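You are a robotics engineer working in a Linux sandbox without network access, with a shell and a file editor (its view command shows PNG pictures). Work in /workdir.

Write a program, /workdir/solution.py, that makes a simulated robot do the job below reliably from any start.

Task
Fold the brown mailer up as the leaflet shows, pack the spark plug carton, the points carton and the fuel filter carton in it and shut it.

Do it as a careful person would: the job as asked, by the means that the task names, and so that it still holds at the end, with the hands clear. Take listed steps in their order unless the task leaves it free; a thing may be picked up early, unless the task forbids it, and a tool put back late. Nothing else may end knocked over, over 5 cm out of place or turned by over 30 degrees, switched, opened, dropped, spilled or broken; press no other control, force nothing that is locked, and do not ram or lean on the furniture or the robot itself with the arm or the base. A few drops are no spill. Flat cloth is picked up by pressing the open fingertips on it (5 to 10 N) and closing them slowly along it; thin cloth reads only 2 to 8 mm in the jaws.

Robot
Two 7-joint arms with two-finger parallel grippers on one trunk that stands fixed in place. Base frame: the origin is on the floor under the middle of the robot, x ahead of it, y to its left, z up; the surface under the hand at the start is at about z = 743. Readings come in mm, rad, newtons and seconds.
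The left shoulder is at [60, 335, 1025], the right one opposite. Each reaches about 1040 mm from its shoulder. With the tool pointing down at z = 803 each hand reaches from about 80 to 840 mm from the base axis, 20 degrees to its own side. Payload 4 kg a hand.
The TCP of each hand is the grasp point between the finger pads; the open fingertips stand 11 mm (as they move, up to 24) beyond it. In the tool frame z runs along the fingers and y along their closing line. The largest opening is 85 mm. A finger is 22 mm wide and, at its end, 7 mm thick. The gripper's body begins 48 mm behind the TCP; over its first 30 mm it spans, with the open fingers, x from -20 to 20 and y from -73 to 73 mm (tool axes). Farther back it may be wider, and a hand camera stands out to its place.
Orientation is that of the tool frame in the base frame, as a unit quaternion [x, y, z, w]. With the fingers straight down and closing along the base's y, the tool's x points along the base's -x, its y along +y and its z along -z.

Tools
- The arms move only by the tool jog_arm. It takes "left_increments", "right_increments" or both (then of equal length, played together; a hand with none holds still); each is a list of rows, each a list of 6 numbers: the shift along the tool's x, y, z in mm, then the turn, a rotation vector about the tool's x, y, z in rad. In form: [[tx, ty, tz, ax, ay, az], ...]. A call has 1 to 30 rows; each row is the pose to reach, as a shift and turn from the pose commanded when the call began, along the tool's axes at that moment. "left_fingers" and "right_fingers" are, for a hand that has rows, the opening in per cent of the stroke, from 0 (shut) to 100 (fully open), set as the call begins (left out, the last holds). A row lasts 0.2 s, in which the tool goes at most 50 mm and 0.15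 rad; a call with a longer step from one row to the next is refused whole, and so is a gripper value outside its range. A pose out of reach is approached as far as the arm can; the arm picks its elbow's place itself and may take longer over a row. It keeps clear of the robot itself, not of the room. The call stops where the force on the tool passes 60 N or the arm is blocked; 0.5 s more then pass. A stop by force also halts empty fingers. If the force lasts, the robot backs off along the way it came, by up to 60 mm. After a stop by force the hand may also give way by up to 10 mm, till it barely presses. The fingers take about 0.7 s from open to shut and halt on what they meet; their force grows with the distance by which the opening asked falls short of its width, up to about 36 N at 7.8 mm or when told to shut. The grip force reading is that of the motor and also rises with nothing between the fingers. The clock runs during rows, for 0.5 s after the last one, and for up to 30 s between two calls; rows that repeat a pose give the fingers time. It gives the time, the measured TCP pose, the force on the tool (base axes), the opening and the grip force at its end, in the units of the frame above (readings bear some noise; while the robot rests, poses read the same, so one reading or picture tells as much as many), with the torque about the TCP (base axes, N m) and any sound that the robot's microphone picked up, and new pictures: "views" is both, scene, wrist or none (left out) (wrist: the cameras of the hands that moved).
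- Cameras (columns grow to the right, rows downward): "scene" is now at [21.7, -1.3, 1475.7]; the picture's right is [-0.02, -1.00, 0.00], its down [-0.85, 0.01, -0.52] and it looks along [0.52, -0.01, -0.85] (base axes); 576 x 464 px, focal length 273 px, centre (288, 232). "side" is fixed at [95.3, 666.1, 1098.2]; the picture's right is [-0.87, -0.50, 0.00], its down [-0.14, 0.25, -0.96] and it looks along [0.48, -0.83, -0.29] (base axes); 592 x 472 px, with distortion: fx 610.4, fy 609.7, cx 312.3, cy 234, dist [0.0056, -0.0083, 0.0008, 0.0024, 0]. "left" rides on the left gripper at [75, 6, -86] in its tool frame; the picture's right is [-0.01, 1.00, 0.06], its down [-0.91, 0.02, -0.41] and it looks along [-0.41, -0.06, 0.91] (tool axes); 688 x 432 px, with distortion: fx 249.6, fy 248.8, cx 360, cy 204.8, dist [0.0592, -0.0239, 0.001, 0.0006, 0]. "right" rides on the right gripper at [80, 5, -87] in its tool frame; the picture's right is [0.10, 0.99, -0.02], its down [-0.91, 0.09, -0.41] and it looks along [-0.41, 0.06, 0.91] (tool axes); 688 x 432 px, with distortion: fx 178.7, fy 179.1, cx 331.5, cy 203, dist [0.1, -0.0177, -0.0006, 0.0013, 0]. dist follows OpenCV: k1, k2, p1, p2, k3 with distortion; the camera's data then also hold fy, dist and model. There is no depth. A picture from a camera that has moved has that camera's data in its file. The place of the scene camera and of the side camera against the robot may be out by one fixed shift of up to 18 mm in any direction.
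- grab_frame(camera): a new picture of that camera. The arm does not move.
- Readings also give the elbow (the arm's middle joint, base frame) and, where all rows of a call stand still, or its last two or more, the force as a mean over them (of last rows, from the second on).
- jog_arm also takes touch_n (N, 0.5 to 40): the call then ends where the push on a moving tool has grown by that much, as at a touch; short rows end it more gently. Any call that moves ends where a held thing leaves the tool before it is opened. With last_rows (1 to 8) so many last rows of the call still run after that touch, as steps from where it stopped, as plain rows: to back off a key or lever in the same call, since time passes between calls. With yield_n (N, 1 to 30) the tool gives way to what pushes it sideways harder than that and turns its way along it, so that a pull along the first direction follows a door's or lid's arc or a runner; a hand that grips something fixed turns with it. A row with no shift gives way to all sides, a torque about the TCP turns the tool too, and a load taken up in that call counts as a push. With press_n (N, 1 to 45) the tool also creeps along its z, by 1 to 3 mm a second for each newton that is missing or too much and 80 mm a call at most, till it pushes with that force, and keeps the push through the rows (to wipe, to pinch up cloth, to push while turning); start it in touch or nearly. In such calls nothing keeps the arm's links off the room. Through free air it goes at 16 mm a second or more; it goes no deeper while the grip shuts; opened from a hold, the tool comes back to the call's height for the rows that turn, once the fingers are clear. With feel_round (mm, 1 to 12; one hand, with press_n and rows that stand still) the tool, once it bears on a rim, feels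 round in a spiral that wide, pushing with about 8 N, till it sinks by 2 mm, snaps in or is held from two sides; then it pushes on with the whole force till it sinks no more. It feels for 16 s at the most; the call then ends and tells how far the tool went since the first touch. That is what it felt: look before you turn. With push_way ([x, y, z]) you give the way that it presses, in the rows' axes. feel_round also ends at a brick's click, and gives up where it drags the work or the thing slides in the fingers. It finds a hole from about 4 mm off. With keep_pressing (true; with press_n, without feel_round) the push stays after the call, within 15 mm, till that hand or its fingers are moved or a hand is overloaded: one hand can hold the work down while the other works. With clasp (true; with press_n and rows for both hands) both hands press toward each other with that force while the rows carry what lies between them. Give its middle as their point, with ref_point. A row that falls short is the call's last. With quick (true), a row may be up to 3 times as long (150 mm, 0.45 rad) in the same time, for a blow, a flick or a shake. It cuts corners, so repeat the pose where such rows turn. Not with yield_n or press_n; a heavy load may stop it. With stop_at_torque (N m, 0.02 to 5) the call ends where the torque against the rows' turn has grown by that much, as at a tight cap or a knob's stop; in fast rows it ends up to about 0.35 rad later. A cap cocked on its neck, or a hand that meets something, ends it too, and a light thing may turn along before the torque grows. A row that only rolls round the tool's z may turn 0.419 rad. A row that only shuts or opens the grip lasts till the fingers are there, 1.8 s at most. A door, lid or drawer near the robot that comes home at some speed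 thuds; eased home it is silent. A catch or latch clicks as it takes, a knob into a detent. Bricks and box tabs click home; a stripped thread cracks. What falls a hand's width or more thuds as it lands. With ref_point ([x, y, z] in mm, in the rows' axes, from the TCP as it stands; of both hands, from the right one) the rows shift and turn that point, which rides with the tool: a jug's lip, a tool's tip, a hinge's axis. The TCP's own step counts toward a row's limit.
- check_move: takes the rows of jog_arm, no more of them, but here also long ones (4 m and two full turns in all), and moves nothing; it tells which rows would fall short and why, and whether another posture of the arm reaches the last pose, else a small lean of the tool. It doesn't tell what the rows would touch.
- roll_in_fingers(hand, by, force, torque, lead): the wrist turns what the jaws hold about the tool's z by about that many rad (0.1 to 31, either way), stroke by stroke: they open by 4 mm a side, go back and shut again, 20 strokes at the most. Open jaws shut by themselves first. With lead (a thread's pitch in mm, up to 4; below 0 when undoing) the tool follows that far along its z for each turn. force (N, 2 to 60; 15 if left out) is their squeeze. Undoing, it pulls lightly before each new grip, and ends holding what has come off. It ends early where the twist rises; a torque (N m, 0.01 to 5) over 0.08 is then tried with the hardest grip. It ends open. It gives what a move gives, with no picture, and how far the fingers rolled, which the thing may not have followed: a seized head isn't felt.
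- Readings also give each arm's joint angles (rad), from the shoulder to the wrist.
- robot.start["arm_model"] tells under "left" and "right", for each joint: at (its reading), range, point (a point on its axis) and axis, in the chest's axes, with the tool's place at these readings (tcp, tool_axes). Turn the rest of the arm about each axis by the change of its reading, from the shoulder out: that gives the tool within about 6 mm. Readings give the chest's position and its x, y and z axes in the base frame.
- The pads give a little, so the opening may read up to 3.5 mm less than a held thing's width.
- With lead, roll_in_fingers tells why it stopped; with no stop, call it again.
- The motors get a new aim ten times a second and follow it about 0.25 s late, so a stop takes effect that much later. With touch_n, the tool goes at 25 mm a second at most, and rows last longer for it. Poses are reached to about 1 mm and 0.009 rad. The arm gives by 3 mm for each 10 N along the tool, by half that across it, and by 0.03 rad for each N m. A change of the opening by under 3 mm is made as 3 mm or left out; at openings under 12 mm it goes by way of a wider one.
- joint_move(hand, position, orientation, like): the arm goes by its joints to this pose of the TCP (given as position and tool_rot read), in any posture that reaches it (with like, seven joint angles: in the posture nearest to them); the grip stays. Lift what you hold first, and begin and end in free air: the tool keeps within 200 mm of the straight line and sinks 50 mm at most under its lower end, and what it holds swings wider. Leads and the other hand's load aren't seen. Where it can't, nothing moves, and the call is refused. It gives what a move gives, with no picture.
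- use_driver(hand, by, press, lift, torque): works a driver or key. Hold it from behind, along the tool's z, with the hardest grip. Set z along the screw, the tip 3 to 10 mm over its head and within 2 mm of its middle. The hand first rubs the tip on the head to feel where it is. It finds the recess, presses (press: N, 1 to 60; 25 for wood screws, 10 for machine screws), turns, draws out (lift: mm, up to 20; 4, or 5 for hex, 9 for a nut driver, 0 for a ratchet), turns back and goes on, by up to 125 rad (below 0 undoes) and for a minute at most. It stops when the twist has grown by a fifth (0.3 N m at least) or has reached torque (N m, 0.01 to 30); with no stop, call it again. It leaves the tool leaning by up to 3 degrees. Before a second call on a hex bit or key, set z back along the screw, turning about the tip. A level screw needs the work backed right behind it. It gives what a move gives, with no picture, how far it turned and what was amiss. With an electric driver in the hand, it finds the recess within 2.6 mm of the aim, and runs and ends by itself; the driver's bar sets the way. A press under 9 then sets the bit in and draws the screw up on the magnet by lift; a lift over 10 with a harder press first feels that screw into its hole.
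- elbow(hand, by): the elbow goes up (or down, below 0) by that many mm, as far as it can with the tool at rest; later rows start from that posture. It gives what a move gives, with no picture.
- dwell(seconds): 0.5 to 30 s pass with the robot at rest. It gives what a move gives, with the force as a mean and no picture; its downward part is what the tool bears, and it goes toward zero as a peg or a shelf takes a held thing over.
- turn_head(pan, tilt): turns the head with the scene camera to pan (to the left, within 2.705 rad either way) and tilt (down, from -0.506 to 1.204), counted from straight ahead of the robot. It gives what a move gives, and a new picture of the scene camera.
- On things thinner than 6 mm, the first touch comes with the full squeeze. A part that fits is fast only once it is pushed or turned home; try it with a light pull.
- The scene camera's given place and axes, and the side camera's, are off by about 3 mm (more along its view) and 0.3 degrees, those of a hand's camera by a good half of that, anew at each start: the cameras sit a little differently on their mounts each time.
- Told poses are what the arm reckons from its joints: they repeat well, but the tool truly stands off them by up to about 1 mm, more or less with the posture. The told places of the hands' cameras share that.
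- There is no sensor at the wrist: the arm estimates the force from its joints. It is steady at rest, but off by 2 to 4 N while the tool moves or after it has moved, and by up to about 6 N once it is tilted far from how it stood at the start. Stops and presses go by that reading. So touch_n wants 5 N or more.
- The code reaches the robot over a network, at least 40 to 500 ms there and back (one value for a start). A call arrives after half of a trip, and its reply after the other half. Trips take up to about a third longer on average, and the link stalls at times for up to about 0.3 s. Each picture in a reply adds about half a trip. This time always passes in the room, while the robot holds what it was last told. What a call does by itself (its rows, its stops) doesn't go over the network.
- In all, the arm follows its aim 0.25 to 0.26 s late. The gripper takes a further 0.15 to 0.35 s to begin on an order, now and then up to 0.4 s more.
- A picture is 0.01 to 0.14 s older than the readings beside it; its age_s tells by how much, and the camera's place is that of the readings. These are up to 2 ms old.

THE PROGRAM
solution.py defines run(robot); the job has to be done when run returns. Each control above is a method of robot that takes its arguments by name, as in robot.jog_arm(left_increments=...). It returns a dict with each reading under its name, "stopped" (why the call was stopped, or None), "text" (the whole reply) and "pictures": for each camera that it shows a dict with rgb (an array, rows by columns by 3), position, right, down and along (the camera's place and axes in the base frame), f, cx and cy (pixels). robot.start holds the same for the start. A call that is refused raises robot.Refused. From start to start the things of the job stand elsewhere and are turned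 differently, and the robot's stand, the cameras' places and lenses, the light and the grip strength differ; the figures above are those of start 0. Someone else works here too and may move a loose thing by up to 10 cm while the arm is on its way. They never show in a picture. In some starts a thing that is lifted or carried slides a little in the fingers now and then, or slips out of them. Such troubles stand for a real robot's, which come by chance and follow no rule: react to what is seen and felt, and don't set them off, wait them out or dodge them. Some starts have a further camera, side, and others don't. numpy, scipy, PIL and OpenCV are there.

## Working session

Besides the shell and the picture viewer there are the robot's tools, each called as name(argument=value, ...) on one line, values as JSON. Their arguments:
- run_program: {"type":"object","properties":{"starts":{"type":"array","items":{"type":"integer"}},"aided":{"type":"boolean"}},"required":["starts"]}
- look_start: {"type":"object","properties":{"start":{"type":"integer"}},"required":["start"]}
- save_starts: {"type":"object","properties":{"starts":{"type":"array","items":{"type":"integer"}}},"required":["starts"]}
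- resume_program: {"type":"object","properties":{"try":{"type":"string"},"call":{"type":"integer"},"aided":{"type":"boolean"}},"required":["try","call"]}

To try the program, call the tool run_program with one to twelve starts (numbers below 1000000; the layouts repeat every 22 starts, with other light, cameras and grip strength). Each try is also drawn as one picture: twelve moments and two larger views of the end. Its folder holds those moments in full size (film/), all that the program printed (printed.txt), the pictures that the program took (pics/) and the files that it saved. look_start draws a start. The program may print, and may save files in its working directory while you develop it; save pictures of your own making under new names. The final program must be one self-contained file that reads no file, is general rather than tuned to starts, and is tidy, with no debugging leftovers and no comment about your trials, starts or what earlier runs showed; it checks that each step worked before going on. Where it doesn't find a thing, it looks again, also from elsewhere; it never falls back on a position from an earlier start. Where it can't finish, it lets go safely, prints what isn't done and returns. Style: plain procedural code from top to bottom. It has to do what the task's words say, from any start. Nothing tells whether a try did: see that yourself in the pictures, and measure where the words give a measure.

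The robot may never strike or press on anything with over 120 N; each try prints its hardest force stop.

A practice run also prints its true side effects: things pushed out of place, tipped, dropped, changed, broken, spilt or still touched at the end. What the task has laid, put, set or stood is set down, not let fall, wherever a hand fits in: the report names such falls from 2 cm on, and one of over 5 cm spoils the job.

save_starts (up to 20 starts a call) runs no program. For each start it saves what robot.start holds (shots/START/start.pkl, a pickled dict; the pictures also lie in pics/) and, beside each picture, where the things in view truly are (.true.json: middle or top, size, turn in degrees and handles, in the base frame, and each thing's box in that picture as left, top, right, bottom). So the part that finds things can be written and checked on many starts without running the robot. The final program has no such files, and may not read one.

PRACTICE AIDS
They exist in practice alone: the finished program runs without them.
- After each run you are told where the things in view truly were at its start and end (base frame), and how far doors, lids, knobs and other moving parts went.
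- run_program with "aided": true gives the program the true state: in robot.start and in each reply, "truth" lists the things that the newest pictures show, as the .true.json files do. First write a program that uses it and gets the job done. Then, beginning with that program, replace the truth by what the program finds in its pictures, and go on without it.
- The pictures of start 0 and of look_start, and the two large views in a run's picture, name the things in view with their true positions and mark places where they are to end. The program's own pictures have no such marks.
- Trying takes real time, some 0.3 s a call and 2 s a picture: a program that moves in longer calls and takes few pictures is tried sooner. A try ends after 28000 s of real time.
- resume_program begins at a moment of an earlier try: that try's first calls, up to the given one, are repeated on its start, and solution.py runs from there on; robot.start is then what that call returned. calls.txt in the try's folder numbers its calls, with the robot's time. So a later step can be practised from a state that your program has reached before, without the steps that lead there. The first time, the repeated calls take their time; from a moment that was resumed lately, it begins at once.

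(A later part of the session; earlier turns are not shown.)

```bash
cd /workdir && wc -l p/*.py && cat p/1_motion.py
```

```text
  209 p/1_motion.py
  264 p/2_vision.py
  392 p/3_find.py
  467 p/4_fold.py
 1332 total
"""Fold the brown mailer, pack the three cartons in it and shut it.

The flat blank is first slid in front of the robot, its lid toward the robot. Then one hand holds
it down while the other folds. Lengths are in mm, angles in degrees and forces in N.

Most poses are given in the mailer's own frame: the origin lies on the table under the middle of
its floor, Y points to the lid, Z up, and X to the side of the left hand. "side" is +1 for the
left hand and that end of the mailer, -1 for the right hand and the other end.
"""
import cv2
import numpy as np
from scipy.spatial.transform import Rotation

HAND = {1: "left", -1: "right"}
FINGERS_DOWN = np.array([[0.0, -1, 0], [-1, 0, 0], [0, 0, -1]])
COMPLIANCE = np.array([0.65, 0.65, 0.55])  # mm for each N
FULL_GAP = 85.0

# What the program knows: the robot, its last readings, the commanded poses and all it has found.
state = {}


# ---------------------------------------------------------------- geometry

def cos_sin(angle):
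    return np.cos(np.radians(angle)), np.sin(np.radians(angle))


def wrap(angle):
    return (angle + 180) % 360 - 180


def rotation(axis, angle):
    c, s = cos_sin(angle)
    i, j = {"x": (1, 2), "y": (2, 0), "z": (0, 1)}[axis]
    matrix = np.eye(3)
    matrix[i, i], matrix[i, j], matrix[j, i], matrix[j, j] = c, -s, s, c
    return matrix


def pose(position, matrix=np.eye(3)):
    result = np.eye(4)
    result[:3, :3], result[:3, 3] = matrix, position
    return result


def transform(frame, points):
    return np.asarray(points, float) @ frame[:3, :3].T + frame[:3, 3]


def local(frame, points):
    return (np.asarray(points, float) - frame[:3, 3]) @ frame[:3, :3]


def on_table(x, y, yaw):
    return pose((x, y, state["mailer"]["z"]), rotation("z", yaw))


def mailer_frame():
    return on_table(state["mailer"]["x"], state["mailer"]["y"], state["mailer"]["yaw"])


def tip_length(gap):
    """How far the fingertips stand beyond the TCP."""
    return float(np.interp(gap, [0, 20, 43, 65, 85], [24, 24, 22.3, 17.8, 11]))


def tip(x, y, z, lean_x=0, lean_y=0, spin=0, gap=0, edge=(0, 0), frame=None):
    """The TCP pose that puts the fingertips at x, y, z of the mailer's frame (or of another).

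    The hand leans toward +X and +Y by lean_x and lean_y. With no spin the fingers close along X
    and the camera is on the -Y side. edge is the point of the tips that is meant, in tool x, y.
    """
    frame = mailer_frame() if frame is None else frame
    matrix = rotation("x", -lean_y) @ rotation("y", lean_x) @ rotation("z", spin) @ FINGERS_DOWN
    return frame @ pose((x, y, z), matrix) @ pose((-edge[0], -edge[1], -tip_length(gap)))


def tip_over(x, y, height, heading=0, gap=0, lean_back=0):
    """The same over a point of the base frame; at heading 0 the camera is on the far side."""
    return tip(0, 0, height, 0, lean_back, heading, gap, frame=on_table(x, y, 90))


def shifted(target, x=0, y=0, z=0):
    return pose(mailer_frame()[:3, :3] @ [x, y, z]) @ target


# ---------------------------------------------------------------- moving the hands

def reading(side, name):
    return state["readings"][HAND[side] + "_" + name]


def measured(side):
    return pose(reading(side, "position"), Rotation.from_quat(reading(side, "tool_rot")).as_matrix())


def measured_tip(side):
    return local(mailer_frame(), transform(measured(side), (0, 0, tip_length(0))))


def felt_force(side):
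    return mailer_frame()[:3, :3].T @ reading(side, "force")


def take_up_error(*sides):
    """In free air: count further moves from where the hands truly are."""
    for side in sides:
        state["aim"][side] = measured(side)


def increment(start, end):
    change = np.linalg.inv(start) @ end
    return np.r_[change[:3, 3], Rotation.from_matrix(change[:3, :3]).as_rotvec()]


def split_pose(side, target):
    """Fingertip, lean and heading; the heading is unwrapped into the range of that wrist."""
    back = -target[:3, 2]
    axis = np.cross([0, 0, 1], back)
    lean = axis / max(np.linalg.norm(axis), 1e-9) * np.arccos(np.clip(back[2], -1, 1))
    camera = Rotation.from_rotvec(-lean).apply(target[:3, 0])
    heading = wrap(np.degrees(np.arctan2(camera[1], camera[0])) + 15 * side) - 15 * side
    return np.r_[target[:3, 3] - tip_length(0) * back, lean[:2], heading]


def join_pose(parts):
    lean = Rotation.from_rotvec([parts[3], parts[4], 0]).as_matrix()
    matrix = lean @ rotation("z", parts[5]) @ np.diag([1.0, -1, -1])
    return pose(parts[:3] - tip_length(0) * matrix[:, 2], matrix)


def poses_between(side, start, end, count):
    return [join_pose(parts) for parts in np.linspace(split_pose(side, start), split_pose(side, end), count + 1)]


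def rows_needed(side, start, end, step):
    poses = poses_between(side, start, end, 6)
    changes = np.array([increment(a, b) for a, b in zip(poses, poses[1:])])
    shift, turn = np.linalg.norm(changes[:, :3], axis=1).max(), np.linalg.norm(changes[:, 3:], axis=1).max()
    return int(6 * max(shift / step, turn / 0.14)) + 1


def move_hands(paths, step=40, gap=None, touch=None):
    """Move hands together through their lists of poses, by step mm a row. Tells if a touch ended it."""
    rows = {side: [state["aim"][side]] for side in paths}
    for targets in zip(*paths.values()):
        count = max(rows_needed(side, rows[side][-1], target, step) for side, target in zip(paths, targets))
        for side, target in zip(paths, targets):
            rows[side] += poses_between(side, rows[side][-1], target, count)[1:]
    done, total, halts = 1, max(map(len, rows.values())), 0
    while done < total:
        orders = {} if touch is None else {"touch_n": touch}
        for side in paths:
            batch = rows[side][done:done + 30]
            orders[HAND[side] + "_increments"] = [increment(state["aim"][side], row).tolist() for row in batch]
            if gap is not None:
                orders[HAND[side] + "_fingers"] = float(np.clip(100 * gap / FULL_GAP, 0, 100))
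        reply = state["readings"] = state["robot"].jog_arm(**orders)
        state["clicks"] += reply["text"].count("click")
        if not reply["stopped"] and "out of reach" not in reply["text"]:
            done = min(done + 30, total)
            state["aim"].update({side: rows[side][done - 1] for side in paths})
            continue
        # A stop slackens both hands, so one that holds the mailer down has to press again.
        take_up_error(*(HAND if reply["stopped"] else paths))
        let_go = "left the tool" in reply["text"] and halts < 5
        if not let_go and "as much as was asked" not in reply["text"]:
            raise RuntimeError("a move fell short: " + (reply["stopped"] or "out of reach"))
        for side in set(state["holding"]) - set(paths):
            press(side, state["holding"][side])
        if not let_go:
            return True
        halts += 1
        done += int(reply["text"].split("stopped in row ")[1].split()[0].strip(":")) - 1
    return False


def move(side, *targets, step=40, gap=None, touch=None):
    return move_hands({side: targets}, step, gap, touch)


def set_gap(side, gap):
    move(side, *[state["aim"][side]] * 3, gap=gap)


def squeeze(side, target, until):
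    """Shut the fingers, again and again while card gives way in them. Tells if they got that far."""
    for _ in range(5):
        move(side, target, target, gap=0)
        if reading(side, "finger_gap") < until:
            return True
    return False


def press(side, force, rounds=3, longest=25):
    """Shift the hand's aim till it feels that force."""
    for _ in range(rounds):
        excess = felt_force(side) - force
        if np.abs(excess).max() < 2.5:
            return
        change = excess * COMPLIANCE
        move(side, shifted(state["aim"][side], *change * min(1, longest / np.linalg.norm(change))), step=6)


def wait(seconds):
    state["readings"] = state["robot"].dwell(seconds=seconds)
```

```bash
cd /workdir && cat p/4_fold.py
```

```text
# ---------------------------------------------------------------- folding the tray

def hold_down(side, x, y, lean_x, lean_y, spin, force):
    """Pin the mailer's floor to the table with the shut fingers."""
    axes = tip(x, y, 0, lean_x, lean_y, spin)[2, :2]
    contact = tip(x, y, CARD + np.abs(axes) @ (11, 7), lean_x, lean_y, spin)
    move(side, shifted(contact, z=95), shifted(contact, z=12), gap=0)
    take_up_error(side)
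    move(side, shifted(contact, z=-0.3 * force[2]), step=6)
    state["holding"][side] = force
    press(side, force)


def let_go(side):
    del state["holding"][side]
    move(side, measured(side), shifted(measured(side), z=10), step=6)
    move(side, shifted(state["aim"][side], z=90))


def watch_folds(expected):
    state["mailer"].update(expected)
    watch_mailer(*expected)


def lift_by_edge(side, finger_at):
    """Raise a flat wall half way by pushing on its edge. finger_at takes the distance from the crease and a height.

    The first stroke lifts by friction and leaves the wall ajar, so that the second gets under its edge.
    """
    def on_arc(angle, radius):
        return finger_at(*radius * np.array(cos_sin(angle)))

    move(side, finger_at(68, 20))
    take_up_error(side)
    for radius in (44, 40, 36):
        move(side, finger_at(68, -2.5), step=6)
        move(side, finger_at(58, -2.5), finger_at(radius, -5), step=5)
        move(side, *[on_arc(angle, radius) for angle in (0, 10, 20, 30, 42)], step=7)
        lifted = np.linalg.norm(felt_force(side)) > 8
        move(side, on_arc(20, 50), on_arc(15, 68), step=10)
        if lifted:
            break
    move(side, finger_at(68, 0), finger_at(46, -1), *[on_arc(angle, 46) for angle in (10, 20, 30, 40, 50)], step=7)


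def fold_front_wall():
    """Lift the wall by its edge and press it right over, so that it springs back upright."""
    side = 1 if state["mailer"]["y"] > 0 else -1

    def edge_at(y, z):
        return tip(22 * side, y - 11, z)

    def on_wall(angle):
        y, z = np.interp(angle, [60, 90, 130], [47, 49, 55]) * np.array(cos_sin(angle))
        return edge_at(-FLOOR_Y - y, 0.3 + z)

    hold_down(-side, 0, 35, -30 * side, 0, -90 * side, (0, 10, 42))
    move(side, tip(80 * side, -133, 90))
    lift_by_edge(side, lambda distance, z: edge_at(-FLOOR_Y - distance, z))
    move(side, *[on_wall(angle) for angle in range(60, 151, 10)], step=8)
    move(side, edge_at(-7, 6), step=4)
    wait(3)
    move(side, edge_at(-5, 40), edge_at(-25, 70), tip(90 * side, -36, 100), step=15)
    let_go(-side)


def front_wall_stands():
    watch_folds({"front": 90, ("front ear", 1): -40, ("front ear", -1): -40})
    return state["mailer"]["front"] > 80


def fold_back_wall():
    """Raise wall and lid from under the overhanging flap, then press the wall right over."""
    side = -1 if state["mailer"]["y"] > 0 else 1

    def edge_at(y, z, lean=0):
        return tip(45 * side, y, z, 12 * side, lean, 180, edge=(-11, 0))

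    def on_wall(angle, radius):
        c, s = cos_sin(angle)
        return edge_at(FLOOR_Y + radius * c, 0.3 + radius * s, 32)

    lift = (219, -55), (217, -25), (212, 5), (203, 40), (188, 75), (165, 110), (135, 143), (100, 170), (55, 190), (10, 197)
    take_posture(side, tip(170 * side, 170, 130, spin=-160 * side), ELBOW_UP)
    hold_down(-side, -35 * side, -25, -12 * side, -10, 0, (0, -3, 32))
    move(side, edge_at(286, 25))
    take_up_error(side)
    move(side, edge_at(286, -55), step=20)
    move(side, *[edge_at(FLOOR_Y + y, z) for y, z in lift], step=14)
    move(side, on_wall(90, 185), on_wall(86, 120), on_wall(84, 52), step=15)
    move(side, on_wall(100, 52), on_wall(115, 52), on_wall(128, 52), step=8)
    move(side, edge_at(17, 35, 32), edge_at(11, 26, 32), step=5)
    press(side, (0, 4, 42), rounds=5, longest=10)
    for _ in range(4):
        wait(2)
        flat = measured_tip(side)[2] < 19.5
        press(side, (0, 4, 42), rounds=1, longest=8)
        if flat:
            break
    wait(4)
    move(side, tip(*measured_tip(side), 12 * side, 32, 180), on_wall(125, 55), on_wall(90, 55),
         tip(45 * side, 115, 30, 0, 32, 180), tip(175 * side, 105, 30, 0, 22, -175 * side),
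         tip(250 * side, 60, 45, spin=-165 * side), step=15)
    move(side, tip(250 * side, -20, 180, spin=-120 * side))
    take_posture(side, survey_pose(side), ELBOW_IN)
    let_go(-side)


def back_wall_stands():
    watch_folds({"back": 90, "lid": -38, ("back ear", 1): -40, ("back ear", -1): -40})
    return state["mailer"]["back"] > 75


def sweep_ear(side, end):
    """Sweep an ear round by its lower edge, far past square. end is -1 in front and +1 behind."""
    tip_corners = np.array([(x, y, z) for x in (-11, 11) for y, z in ((-7, 0), (7, 0), (-13, -7), (13, -7))], float)

    def beside(x, y, z):
        return tip(side * x, end * y, z, 45 * side, 0, 90 * side)

    def on_ear(angle):
        c, s = cos_sin(angle)
        along, push = np.array([side * c, -end * s, 0]), np.array([-side * s, -end * c, 0])
        attitude = (side * np.interp(angle, [0, 90, 150], [45, 28, 5]), -end * np.interp(angle, [30, 120, 160], [0, 5, 16]),
                    side * np.interp(angle, [0, 70], [90, 0]))
        corners = tip_corners @ tip(0, 0, 0, *attitude, frame=np.eye(4))[:3, :3].T
        x, y, _ = ((side * EAR_X, end * FLOOR_Y, 0) + np.interp(angle, [110, 150], [30, 36]) * along
                   - (CARD / 2 + (corners @ push).max()) * push)
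        return tip(x, y, 5 - corners[:, 2].min(), *attitude)

    move(side, beside(200, 60, 70), beside(175, 118, 40), beside(150, 118, 14), beside(116, 118, 14))
    move(side, beside(118, 100, 14), *[on_ear(angle) for angle in range(0, 166, 15)], step=10)
    wait(2)
    move(side, *[on_ear(angle) for angle in (150, 130, 110, 90, 65)], beside(150, 25, 20), beside(185, 0, 45), step=12)


def fold_ears(side):
    hold_down(-side, -30 * side, 0, -30 * side, 0, -90 * side, (0, 0, 35))
    for end in (1, -1):
        sweep_ear(side, end)
    let_go(-side)


def ears_are_in(side):
    ears = [("back ear", side), ("front ear", side)]
    state["mailer"].update({ear: 90 for ear in ears})
    views = watch_mailer()
    return all(ear_angle(views, ear) > 60 for ear in ears)


def crease_side_wall(side):
    """Bend the inner wall up, then tip the whole wall over and iron the creases of its top."""
    def edge_at(x, z, lean=0):
        return tip(side * x, 0, z, side * lean, 0, 90 * side, edge=(-11, 0))

    def on_inner(angle):
        c, s = cos_sin(angle)
        return edge_at(161 + 47 * c, 47 * s)

    def on_outer(angle, lean):
        c, s = cos_sin(angle)
        return edge_at(FLOOR_X + 77 * c, 1.5 + 77 * s, lean)

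    if state["mailer"].get(("outer", side), 0) < 20:
        lift_by_edge(side, lambda distance, z: edge_at(161 + distance, z))
        move(side, *[on_inner(angle) for angle in (60, 70, 80, 90)], step=8)
    move(side, edge_at(200, 50), edge_at(228, 35, 20), edge_at(228, 18, 42))
    move(side, edge_at(174, 17, 42), on_outer(25, 40), on_outer(40, 35), on_outer(55, 28), on_outer(70, 20),
         on_outer(85, 10), edge_at(88, 77), edge_at(80, 76), step=10)
    move(side, *[edge_at(x, z) for x, z in ((79, 68), (78, 60), (77, 50), (77, 39))], step=3)
    move(side, edge_at(77, 62), edge_at(80, 75), edge_at(110, 90), edge_at(160, 95), step=15)


def lock_side_wall(side):
    """Raise the creased wall in the open hand, pinch it round the ears and press the tabs home."""
    def on_outer(angle, lean):
        c, s = cos_sin(angle)
        return tip(side * (FLOOR_X + 50 * c + 2 * s), 0, 1.5 + 50 * s - 2 * c, side * lean, gap=46, edge=(0, -23 * side))

    def astride(z, gap=0):
        return tip(side * min(100.5 - gap / 2, 94.8), 0, z, gap=gap)

    state["clicks"] = 0
    move(side, shifted(on_outer(50, 42), x=75 * side, z=35), shifted(on_outer(50, 42), x=60 * side, z=2), gap=46)
    move(side, on_outer(50, 42), on_outer(65, 38), on_outer(80, 27), on_outer(89, 17), astride(44, 46), step=8)
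    move(side, astride(41, 28), step=4, gap=28)
    move(side, astride(20, 20), step=6, gap=20)
    for _ in range(3):
        set_gap(side, 14)
        move(side, astride(24, 14), step=6)
        move(side, *[astride(24)] * 3, gap=0)
        squeeze(side, astride(24), 10.5)
        move(side, astride(-2), step=3)
        move(side, astride(measured_tip(side)[2]), step=5)
        if state["clicks"] >= 2:
            break
    set_gap(side, 22)
    move(side, astride(75, 22))


def fold_side_wall(side):
    hold_down(-side, -22 * side, 0, -30 * side, 0, -90 * side, (-9 * side, 0, 40))
    crease_side_wall(side)
    lock_side_wall(side)
    if state["clicks"]:
        move(side, *[tip(93 * side, 0, 68)] * 3, gap=0)
        move(side, tip(93 * side, 0, 46), step=4)
        move(side, tip(93 * side, 0, 75), step=8)
    let_go(-side)


def side_wall_is_locked(side):
    wall = [(fold, side) for fold in ("outer", "top", "inner")]
    watch_folds(dict.fromkeys(wall, 90))
    if state["mailer"]["outer", side] < 80:
        return False
    state["mailer"].update(dict.fromkeys(wall, 90))
    return True


# ---------------------------------------------------------------- folding the lid's flaps

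def lid_opening():
    """0 when shut, 90 when upright."""
    return 180 - state["mailer"]["back"] - state["mailer"]["lid"]


def fold_wing(side):
    """Roll the wing forward in the fingers, then pinch it flat on the lid so that it stays square."""
    lid = mailer_frame() @ pose((0, FLOOR_Y, WALL + CARD / 2), rotation("x", -12))

    def on_wing(angle, radius=36, behind=0):
        c, s = cos_sin(angle)
        return tip(side * (LID_X + radius * c), behind - radius * s, 66, spin=side * (90 - angle), frame=lid)

    def astride(roll, gap, x=-8, behind=2, lean=0):
        corner = tip(side * (LID_X + x), behind, 74, spin=-side * roll, frame=lid) @ pose((0, 0, tip_length(0)))
        return corner @ pose((0, 0, 0), rotation("y", lean)) @ pose((-11, -side * gap / 2, -tip_length(gap)))

    behind = 80 * np.tan(np.radians(lid_opening() - 102))
    hold_down(-side, -35 * side, -15, -12 * side, -10, 0, (0, 0, 25))
    if state["mailer"].get(("wing", side), 0) < 30:
        move(side, on_wing(0, 85, behind), gap=65)
        take_up_error(side)
        move(side, on_wing(0, 36, behind), on_wing(0), step=15)
        squeeze(side, on_wing(0), 5)
        move(side, *[on_wing(angle) for angle in (15, 30, 45, 60, 75, 92, 92, 75, 55)])
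        set_gap(side, 30)
        move(side, on_wing(55, 80), on_wing(40, 100))
    move(side, astride(20, 52, 55, 20), astride(20, 52, 45, behind + 35), astride(20, 52, -8, behind + 35), gap=52)
    move(side, astride(20, 52), step=10)
    for roll, gap, x, lean in ((45, 46, -10, 8), (65, 40, -16, 20), (90, 34, -30, 30), (90, 28, -38, 30)):
        move(side, astride(roll, gap, x, 2, lean), step=8, gap=gap)
    squeeze(side, astride(90, 8, -38, 2, 30), 11)
    wait(2)
    move(side, *[astride(90, 28, -38, 2, 30)] * 3, gap=28)
    move(side, astride(90, 28, -24, 2, 30), astride(65, 28, -8, 2, 20), astride(45, 28, 0, 4, 8),
         astride(40, 28, 30, 30), step=12)
    let_go(-side)
    move(-side, tip(-150 * side, -30, 130))


def wing_is_square(side):
    watch_folds({("wing", side): 97})
    return state["mailer"]["wing", side] > 86


def lid_point(opening, tuck=0, distance=0, off=0):
    """Y and Z of a point that far down the tuck flap from its crease, off its outer face."""
    (c, s), (c2, s2) = cos_sin(opening), cos_sin(opening - tuck)
    return np.array([FLOOR_Y - LID_LENGTH * c - distance * c2 + off * s2,
                     WALL + CARD / 2 + LID_LENGTH * s + distance * s2 + off * c2])


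def fold_tuck():
    """Take the flap by its end and bend it in while leading the lid back."""
    def on_tuck(opening, tuck, distance=16):
        return tip(-25, *lid_point(opening, tuck, distance), -12, opening - tuck - 90, -90)

    start = min(lid_opening() - 3, 130), state["mailer"].get("tuck", 0)
    hold_down(1, 35, -15, 12, -10, 0, (0, 0, 25))
    move(-1, tip(-170, 110, 230, -5, 10), on_tuck(*start, 80), gap=FULL_GAP)
    take_up_error(-1)
    move(-1, on_tuck(*start), step=15)
    squeeze(-1, on_tuck(*start), 5)
    move(-1, *[on_tuck(*angles) for angles in np.linspace(start, (175, 115), 9)], step=15)
    wait(2)
    move(-1, *[on_tuck(*angles) for angles in np.linspace((175, 115), (130, 65), 6)], step=15)
    set_gap(-1, 30)
    move(-1, on_tuck(130, 65, 75), step=15)
    move(-1, tip(-190, 50, 230, -8, 0, -70))
    let_go(1)
    move(1, tip(150, -30, 130))


def tuck_is_bent():
    state["mailer"]["lid"] = -40
    watch_folds({"tuck": 64})
    return state["mailer"]["tuck"] > 45


# ---------------------------------------------------------------- packing and shutting

# X and Y in the mailer, the hand's lean that keeps its knuckles off the wall, and if held by its ends.
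PACKING = {"spark plug": (-55, 4, 12, False), "fuel filter": (16, -21, 0, True), "points": (16, 26, 0, True)}


def pack_carton(name):
    x, y, lean, by_ends = PACKING[name]
    place = state["cartons"][name]
    if np.linalg.norm(from_shoulder(nearer_side(place), place)) > UPRIGHT_REACH + 15:
        park_carton(name)
    side, grip = pick_carton(name, by_ends)
    gap = reading(side, "finger_gap")
    beside = tip(side * 200, -10, 110, gap=gap)
    move(side, shifted(grip, z=100), step=25)
    move_hands({side: [beside], -side: [watch_pose(-side)]}, step=30)
    if holds_carton(side) and fit_mailer(look("left", "right")):
        target = tip(x, y, CARD + GRIP_HEIGHT + gap / 2 * cos_sin(lean)[1], lean, gap=gap)
        move(side, shifted(target, z=90), shifted(target, z=80), step=25)
        take_up_error(side)
        if holds_carton(side):
            move(side, shifted(target, z=-1), step=4, touch=6)
            if (measured(side) - target)[2, 3] < 12:
                set_gap(side, gap + 9)
        move(side, target @ pose((0, 0, -90)), beside, step=20)
    if holds_carton(side):
        move(side, shifted(grip, z=100), shifted(grip, z=20), step=25)
        set_down(side, grip)
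        move(side, shifted(grip, z=120))


def carton_is_packed(name):
    carton = measure_carton(watch_mailer()[:2], name)
    if carton is None:
        return False
    state["cartons"][name] = np.array([carton["x"], carton["y"]])
    return np.all(np.abs(local(mailer_frame(), [carton["x"], carton["y"], 0])[:2]) < (80, 45))


def shut_lid():
    """Swing the lid down, steer the tuck flap in between the open fingers and press the lid home."""
    def behind_lid(opening):
        return tip(-15, *lid_point(opening) + (13, -20), -8, 10, -90)

    def on_lid(opening, distance, gap, lean):
        return tip(-15, *lid_point(opening, 0, -distance, CARD / 2), -8, lean, -90, gap, edge=(0, gap / 2))

    def astride(opening, tuck):
        y, z = lid_point(opening, tuck, 29, CARD / 2) - lid_point(opening, 0, -40, CARD / 2)
        return on_lid(opening, 40, np.hypot(y, z), np.degrees(np.arctan2(z, -y))), np.hypot(y, z)

    on_wall = tip(93.5, -10, 63, 20, 0, 90, edge=(-11, 0))
    move(1, shifted(on_wall, x=40, z=60), shifted(on_wall, z=10))
    take_up_error(1)
    move(1, shifted(on_wall, z=-9), step=5)
    state["holding"][1] = (0, 0, 32)
    press(1, state["holding"][1])
    start = behind_lid(lid_opening() + 25)
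    move(-1, tip(-190, 150, 200, -8, 10, -60), shifted(start, x=-130, z=20), start)
    take_up_error(-1)
    move(-1, *[behind_lid(opening) for opening in np.linspace(lid_opening() + 10, 90, 5)],
         *[shifted(on_lid(opening, distance, 0, 10), y=7) for opening, distance in ((75, 26), (60, 32), (45, 38), (33, 40))],
         step=12)
    for gap in (20, 40, 58):
        move(-1, on_lid(33, 40, gap, 15), step=4, gap=gap)
    for tuck in (70, 95, 116):
        target, gap = astride(33, tuck)
        move(-1, target, step=4, gap=gap)
    move(-1, astride(28, 116)[0], astride(21, 114)[0], step=5)
    move(-1, on_lid(21, 40, 54, -10), step=4, gap=54)
    move(-1, on_lid(12, 40, 54, 0), on_lid(5, 40, 54, 5), step=5)
    move(-1, on_lid(5, 40, 20, 8), step=4, gap=20)
    move(-1, on_lid(5, 30, 0, 5), step=4, gap=0)
    move(-1, on_lid(2, 12, 0, 0), on_lid(-5, 12, 0, 0), step=4)
    wait(2)
    move(-1, on_lid(20, 12, 0, 0), step=5)
    let_go(1)


def lid_is_shut():
    state["mailer"]["tuck"] = 90
    watch_folds({"lid": 91})
    return lid_opening() < 4


# ---------------------------------------------------------------- the job

def make_room():
    views = look_round()
    state["work place"] = choose_work_place()
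    clear_work_place(views)
    place_blank()
    true_up_cameras()


def blank_is_ready():
    if not state["camera shift"]:
        return False
    watch_mailer()
    return np.linalg.norm(mailer_frame()[:2, 3] - state["work place"]) < 20


# What to do, the step that does it, the check that it has worked, and what both are given.
JOB = [("lay the blank ready", make_room, blank_is_ready),
       ("fold the front wall", fold_front_wall, front_wall_stands),
       ("fold the back wall", fold_back_wall, back_wall_stands),
       *[(f"fold the {HAND[side]} ears", fold_ears, ears_are_in, side) for side in (-1, 1)],
       *[(f"fold the {HAND[side]} side wall", fold_side_wall, side_wall_is_locked, side) for side in HAND],
       *[(f"fold the {HAND[side]} wing", fold_wing, wing_is_square, side) for side in HAND],
       ("fold the tuck flap", fold_tuck, tuck_is_bent),
       *[(f"pack the {name} carton", pack_carton, carton_is_packed, name) for name in CARTON_SIZE],
       ("shut the lid", shut_lid, lid_is_shut)]


def begin(robot):
    state.clear()
    state.update({"robot": robot, "readings": robot.start, "clicks": 0, "height felt": False,
                  "mailer": {"x": 530.0, "y": 0.0, "z": 743.0, "yaw": 90.0}})
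    state.update({name: {} for name in ("aim", "holding", "cartons", "table colour", "camera shift")})
    take_up_error(*HAND)


def withdraw():
    """Set down or let go of what the hands hold, and draw them back."""
    state["holding"].clear()
    for side in sorted(HAND, key=lambda side: reading(side, "force")[2]):
        take_up_error(side)
        try:
            if holds_carton(side):
                move(side, shifted(measured(side), z=-measured_tip(side)[2]), step=5, touch=6)
            if reading(side, "finger_gap") > 1:
                set_gap(side, reading(side, "finger_gap") + 12)
            height = max(130 - measured_tip(side)[2], 40)
            move(side, state["aim"][side] @ pose((0, 0, -height)), step=12)
        except (RuntimeError, state["robot"].Refused) as trouble:
            print(f"The {HAND[side]} hand could not draw back: {trouble}")


def attempt(what, step, check, *arguments):
    """Repeat a step till its check says that it has worked."""
    troubles = (RuntimeError, state["robot"].Refused)
    try:
        for _ in range(4):
            try:
                step(*arguments)
            except troubles as trouble:
                print(f"Broke off trying to {what}: {trouble}")
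                withdraw()
                for side in HAND:
                    take_posture(side, survey_pose(side), ELBOW_IN)
            if check(*arguments):
                return True
            print(f"Did not manage to {what}.")
    except troubles as trouble:
        print(f"Can't go on: {trouble}")
        withdraw()
    return False


def run(robot):
    begin(robot)
    for number, entry in enumerate(JOB):
        if not attempt(*entry):
            print("Not done: " + ", ".join(what for what, *_ in JOB[number:]) + ".")
            return
    print("The mailer is folded, packed and shut.")
```

```bash
cd /workdir && cat p/2_vision.py
```

```text
# ---------------------------------------------------------------- shapes of the things

CARD = 3.0  # its thickness; the creases lie half way through it
FLOOR_X, FLOOR_Y = 98.2, 56.5  # half the floor, to the creases
WALL = 58.0
LID_X, LID_LENGTH = 87.0, 109.6
EAR_X = 95.0

# Usual length, width and height; the true ones are measured.
CARTON_SIZE = {"spark plug": (88, 25, 25), "points": (55, 41, 24), "fuel filter": (70, 36, 25)}


def rectangle(x0, x1, y0, y1):
    return [(x0, y0), (x1, y0), (x1, y1), (x0, y1)]


def slab(outline, height):
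    return np.array([(x, y, z) for z in (0, height) for x, y in outline], float)


def blank_panels():
    """name: (parent, a point of the crease, its axis, the sense of folding in, outline when flat)."""
    tuck = [(82, 224), (82, 256), (76, 270), (62, 276)]
    ear = np.array([(95, 59.5), (147, 59.5), (147, 96), (122, 111), (95, 112)])
    wing = np.array([(87, 118), (102, 122), (117, 134), (136, 164), (136, 202), (87, 218)])
    inner = np.array([(163.1, -54), (219, -51), (222, -30), (222, 30), (219, 51), (163.1, 54)])
    panels = {
        "floor": (None, (0, 0), "x", 1, rectangle(-FLOOR_X, FLOOR_X, -FLOOR_Y, FLOOR_Y)),
        "front": ("floor", (0, -FLOOR_Y), "x", -1, rectangle(-EAR_X, EAR_X, -114.5, -FLOOR_Y)),
        "back": ("floor", (0, FLOOR_Y), "x", 1, rectangle(-EAR_X, EAR_X, FLOOR_Y, 114.4)),
        "lid": ("back", (0, 114.4), "x", 1, rectangle(-LID_X, LID_X, 114.4, 224)),
        "tuck": ("lid", (0, 224), "x", 1, tuck + [(-x, y) for x, y in tuck]),
    }
    for side in HAND:
        x0, x1, x2 = side * FLOOR_X, side * 156.3, side * 163.1
        panels["front ear", side] = ("front", (side * EAR_X, 0), "y", -side, ear * (side, -1))
        panels["back ear", side] = ("back", (side * EAR_X, 0), "y", -side, ear * (side, 1))
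        panels["wing", side] = ("lid", (side * LID_X, 0), "y", -side, wing * (side, 1))
        panels["outer", side] = ("floor", (x0, 0), "y", -side, rectangle(x0, x1, -58, 58))
        panels["top", side] = (("outer", side), (x1, 0), "y", -side, rectangle(x1, x2, -56, 56))
        panels["inner", side] = (("top", side), (x2, 0), "y", -side, inner * (side, 1))
    return panels


PANELS = blank_panels()


def mailer_solids(mailer):
    """The corners of every panel in the base frame, for the mailer's place and its fold angles."""
    frames = {None: pose((mailer["x"], mailer["y"], mailer["z"]), rotation("z", mailer["yaw"]))}
    solids = []
    for name, (parent, point, axis, sense, outline) in PANELS.items():
        crease, matrix = np.array([*point, CARD / 2]), rotation(axis, sense * mailer.get(name, 0))
        frames[name] = frames[parent] @ pose(crease - matrix @ crease, matrix)
        solids.append(transform(frames[name], slab(outline, CARD)))
    return solids


def carton_solids(carton):
    x, y = carton["length"] / 2, carton["width"] / 2
    corners = slab(rectangle(-x, x, -y, y), carton["height"])
    return [transform(on_table(carton["x"], carton["y"], carton["yaw"]), corners)]


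def finger_solids(side):
    half = reading(side, "finger_gap") / 2
    end = tip_length(2 * half) + 3
    pad = [(half - 3, end), (half + 17, end), (half + 17, end - 45), (half - 3, end - 45)]
    links = [(half - 3, end - 38), (half + 36, end - 44), (70, -58), (70, -75), (0, -75)]
    return [transform(measured(side), [(x, way * y, z) for x in (-width, width) for y, z in outline])
            for way in (1, -1) for width, outline in ((13, pad), (21, links))]


# ---------------------------------------------------------------- seeing

MAP_STEP = 4
MAP = np.dstack(np.meshgrid(np.arange(40, 1280, MAP_STEP), np.arange(-860, 860, MAP_STEP), indexing="ij"))


def project(view, points):
    seen = local(view["frame"], points)
    return seen[..., :2] / np.maximum(seen[..., 2:], 5) * view["focal"] + view["centre"]


def from_above(view, image, height=0):
    """An image of that view, laid onto the map of the table at some height over it."""
    points = np.dstack([MAP, np.full(MAP.shape[:2], state["mailer"]["z"] + height)])
    return cv2.remap(np.float32(image), np.float32(project(view, points)), None, cv2.INTER_LINEAR)


def table_colour(view, colour):
    """The table is the greenest of what lies in front of the robot."""
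    ahead = (np.abs(MAP[..., 0] - 650) < 200) & (np.abs(MAP[..., 1]) < 480)
    samples = from_above(view, cv2.blur(colour, (5, 5)))[ahead]
    samples = samples[samples[:, 2] > np.log(50)]
    if len(samples) < 200:
        raise RuntimeError("the table is not in view")
    middle = np.median(samples[samples[:, 0] <= np.percentile(samples[:, 0], 15)], axis=0)
    for _ in range(3):
        middle = np.median(samples[np.linalg.norm(samples[:, :2] - middle[:2], axis=1) < 0.1], axis=0)
    return middle


def make_view(camera, picture):
    """Undistort a picture, and tell how much redder, bluer and lighter than the table each pixel is."""
    fx, fy, cx, cy = picture["f"], picture.get("fy", picture["f"]), picture["cx"], picture["cy"]
    rgb = np.ascontiguousarray(picture["rgb"])
    if picture.get("dist") is not None:
        rgb = cv2.undistort(rgb, np.array([[fx, 0, cx], [0, fy, cy], [0, 0, 1.0]]), np.array(picture["dist"], float))
    axes = np.array([picture["right"], picture["down"], picture["along"]]).T
    frame = pose(picture["position"], axes) @ pose(state["camera shift"].get(camera, (0, 0, 0)))
    view = {"frame": frame, "focal": (fx, fy), "centre": (cx, cy)}
    red, green, blue = cv2.split(np.log(cv2.GaussianBlur(np.float32(rgb), (0, 0), 0.7) + 4))
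    colour = np.dstack([red - green, blue - green, green])
    if camera not in state["table colour"]:
        state["table colour"][camera] = table_colour(view, colour)
    view["red"], view["blue"], view["light"] = cv2.split(colour - state["table colour"][camera])
    fingers = [solid for side in HAND if HAND[side] == camera for solid in finger_solids(side)]
    view["lit"] = (rgb.max(axis=2) > 22) & (silhouette(view, fingers) == 0)
    return view


def look(*cameras):
    return [make_view(camera, state["robot"].grab_frame(camera=camera)["pictures"][camera]) for camera in cameras]


def ramp(values, zero, one):
    return np.clip((values - zero) / (one - zero), 0, 1)


def is_table(view):
    return ramp(np.hypot(view["red"], view["blue"]), 0.13, 0.06) * view["lit"]


def card_evidence(view, elsewhere=-0.5):
    """+1 on brown card, -1 on the table, and less sure on other things, which may hide either."""
    brown = 0.86 * view["red"] - 0.51 * view["blue"]
    limit = 0.12 + 0.3 * ramp(brown, 0.2, 0.8)
    either = ramp(np.abs(0.51 * view["red"] + 0.86 * view["blue"]), limit, limit - 0.05)
    return ((2 * ramp(brown, 0.08, 0.3) - 1) * either + elsewhere * (1 - either)) * view["lit"]


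def carton_colour(view, name):
    red, blue = view["red"], view["blue"]
    if name == "spark plug":
        return ramp(-blue - red, 0.1, 0.3) * ramp(red, 0.05, 0.15) * ramp(view["light"], -0.9, -0.6)
    if name == "points":
        return ramp(red + np.minimum(blue, 0), 0.35, 0.6) * view["lit"]
    return ramp(blue - red, 0.2, 0.45) * ramp(blue, 0.15, 0.3) * view["lit"]


def carton_evidence(view, name):
    """+1 on a carton's colour and its white label, -1 on card and table."""
    ground = np.abs(card_evidence(view, 0))
    label = ramp(np.hypot(view["red"] - 0.14, view["blue"] - 0.07), 0.3, 0.2) * (1 - ground) * view["lit"]
    carton = np.maximum(carton_colour(view, name), label * ramp(view["light"], -0.5, -0.2))
    return carton - ground * (1 - carton)


def silhouette(view, solids):
    mask = np.zeros(view["red"].shape, np.uint8)
    for corners in solids:
        pixels = np.int32(np.clip(project(view, corners), -3000, 3000) * 16)
        cv2.fillConvexPoly(mask, cv2.convexHull(pixels), 1, cv2.LINE_8, 4)
    return mask


def agreement(views, evidence, solids):
    return sum(float(np.vdot(image, np.float32(silhouette(view, solids)))) for view, image in zip(views, evidence))


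def fit_shape(views, evidence, solids_of, guess, steps, joint_steps=()):
    """Vary the named values of the guess, each alone and some jointly, till the shape covers the most evidence."""
    best = agreement(views, evidence, solids_of(guess))
    for scale in (8, 4, 2, 1, 0.5):
        for _ in range(12):
            before = best
            for changes in [{name: step} for name, step in steps.items()] + list(joint_steps):
                for way in (scale, -scale):
                    trial = {**guess, **{name: guess[name] + way * step for name, step in changes.items()}}
                    score = agreement(views, evidence, solids_of(trial))
                    if score > best + 1:
                        best, guess = score, trial
                        break
            if best == before:
                break
    return guess


def draw_on_map(image, solids, origin):
    for corners in solids:
        cells = np.int32(np.round((corners[:, :2] - origin) / MAP_STEP))
        cv2.fillConvexPoly(image, cv2.convexHull(cells[:, ::-1].copy()), 1)


def largest_patch(mask):
    count, labels, stats, _ = cv2.connectedComponentsWithStats(np.uint8(mask))
    return labels == 1 + np.argmax(stats[1:, cv2.CC_STAT_AREA]) if count > 1 else labels > 0


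def without_specks(mask, size):
    return cv2.morphologyEx(np.uint8(mask), cv2.MORPH_OPEN, np.ones((size, size), np.uint8)) > 0


def find_table(views):
    """The table's frame (from the middle of its front edge), its half width and the leaflet's foot."""
    bare = np.any([without_specks(from_above(view, cv2.blur(is_table(view), (3, 3))
                                             * (np.abs(view["light"]) < 0.7)) > 0.6, 7) for view in views], axis=0)
    _, labels, stats, _ = cv2.connectedComponentsWithStats(np.uint8(bare))
    bare &= stats[labels, cv2.CC_STAT_AREA] > 2500
    if not bare.any():
        return False
    centre, (depth, width), yaw = cv2.minAreaRect(np.float32(MAP[bare]))
    if depth > width:
        depth, width, yaw = width, depth, yaw + 90
    table = on_table(*centre, (yaw + 90) % 180 - 90) @ pose((-depth / 2, 0, 0))
    spots = (MAP - table[:2, 3]) @ table[:2, :2]
    card = np.zeros(bare.shape, np.uint8)
    draw_on_map(card, mailer_solids(state["mailer"]), MAP[0, 0])
    behind = (np.abs(spots[..., 0] - 0.7 * depth) < 0.2 * depth) & (np.abs(spots[..., 1]) < 0.25 * width)
    leaflet = spots[largest_patch(without_specks(behind & ~bare & (card == 0), 9))]
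    if width < 800 or len(leaflet) < 300:
        return False
    state.update({"table": table, "half width": width / 2,
                  "leaflet": (leaflet[:, 0].min(), leaflet[:, 1].min(), leaflet[:, 1].max())})
    return True


def search_mailer(views):
    """The rough place of the mailer, folded as it now is, anywhere on the table."""
    mailer = state["mailer"]
    evidence = np.clip(sum(from_above(view, card_evidence(view, 0), CARD) for view in views), -1, 1)
    half, best = 75, -np.inf
    for yaw in range(-180, 180, 4):
        shape = np.zeros((2 * half + 1, 2 * half + 1), np.float32)
        draw_on_map(shape, mailer_solids({**mailer, "x": 0, "y": 0, "yaw": yaw}), -half * MAP_STEP)
        _, score, _, (column, row) = cv2.minMaxLoc(cv2.filter2D(evidence, -1, shape, borderType=cv2.BORDER_CONSTANT))
        if score > best:
            best, found = score, {**mailer, "x": float(MAP[row, column, 0]), "y": float(MAP[row, column, 1]), "yaw": yaw}
    return found


def misfit(views, evidence, solids):
    """The share of what is seen along the shape's outline that speaks against it."""
    wrong = seen = 0.0
    for view, image in zip(views, evidence):
        mask = silhouette(view, solids)
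        rim = cv2.morphologyEx(mask, cv2.MORPH_GRADIENT, np.ones((17, 17), np.uint8)) > 0
        votes = np.where(mask, image, -image)[rim]
        wrong, seen = wrong - votes[votes < 0].sum(), seen + np.abs(votes).sum()
    return wrong / seen if seen > 1000 else 1.0


def search_carton(views, name):
    """The rough place of a carton on the table, by its colour, or None."""
    table = state["table"]
    spots = (MAP - table[:2, 3]) @ table[:2, :2]
    within = (np.abs(spots[..., 0] - 300) < 290) & (np.abs(spots[..., 1]) < state["half width"] - 15)
    colour = sum(from_above(view, carton_colour(view, name), 18) for view in views) * within
    bare = sum(from_above(view, is_table(view), 18) for view in views)
    _, score, _, (column, row) = cv2.minMaxLoc(cv2.GaussianBlur(colour, (0, 0), 4) * (bare < 0.9))
    return np.float64(MAP[row, column]) if score > 0.12 else None
```

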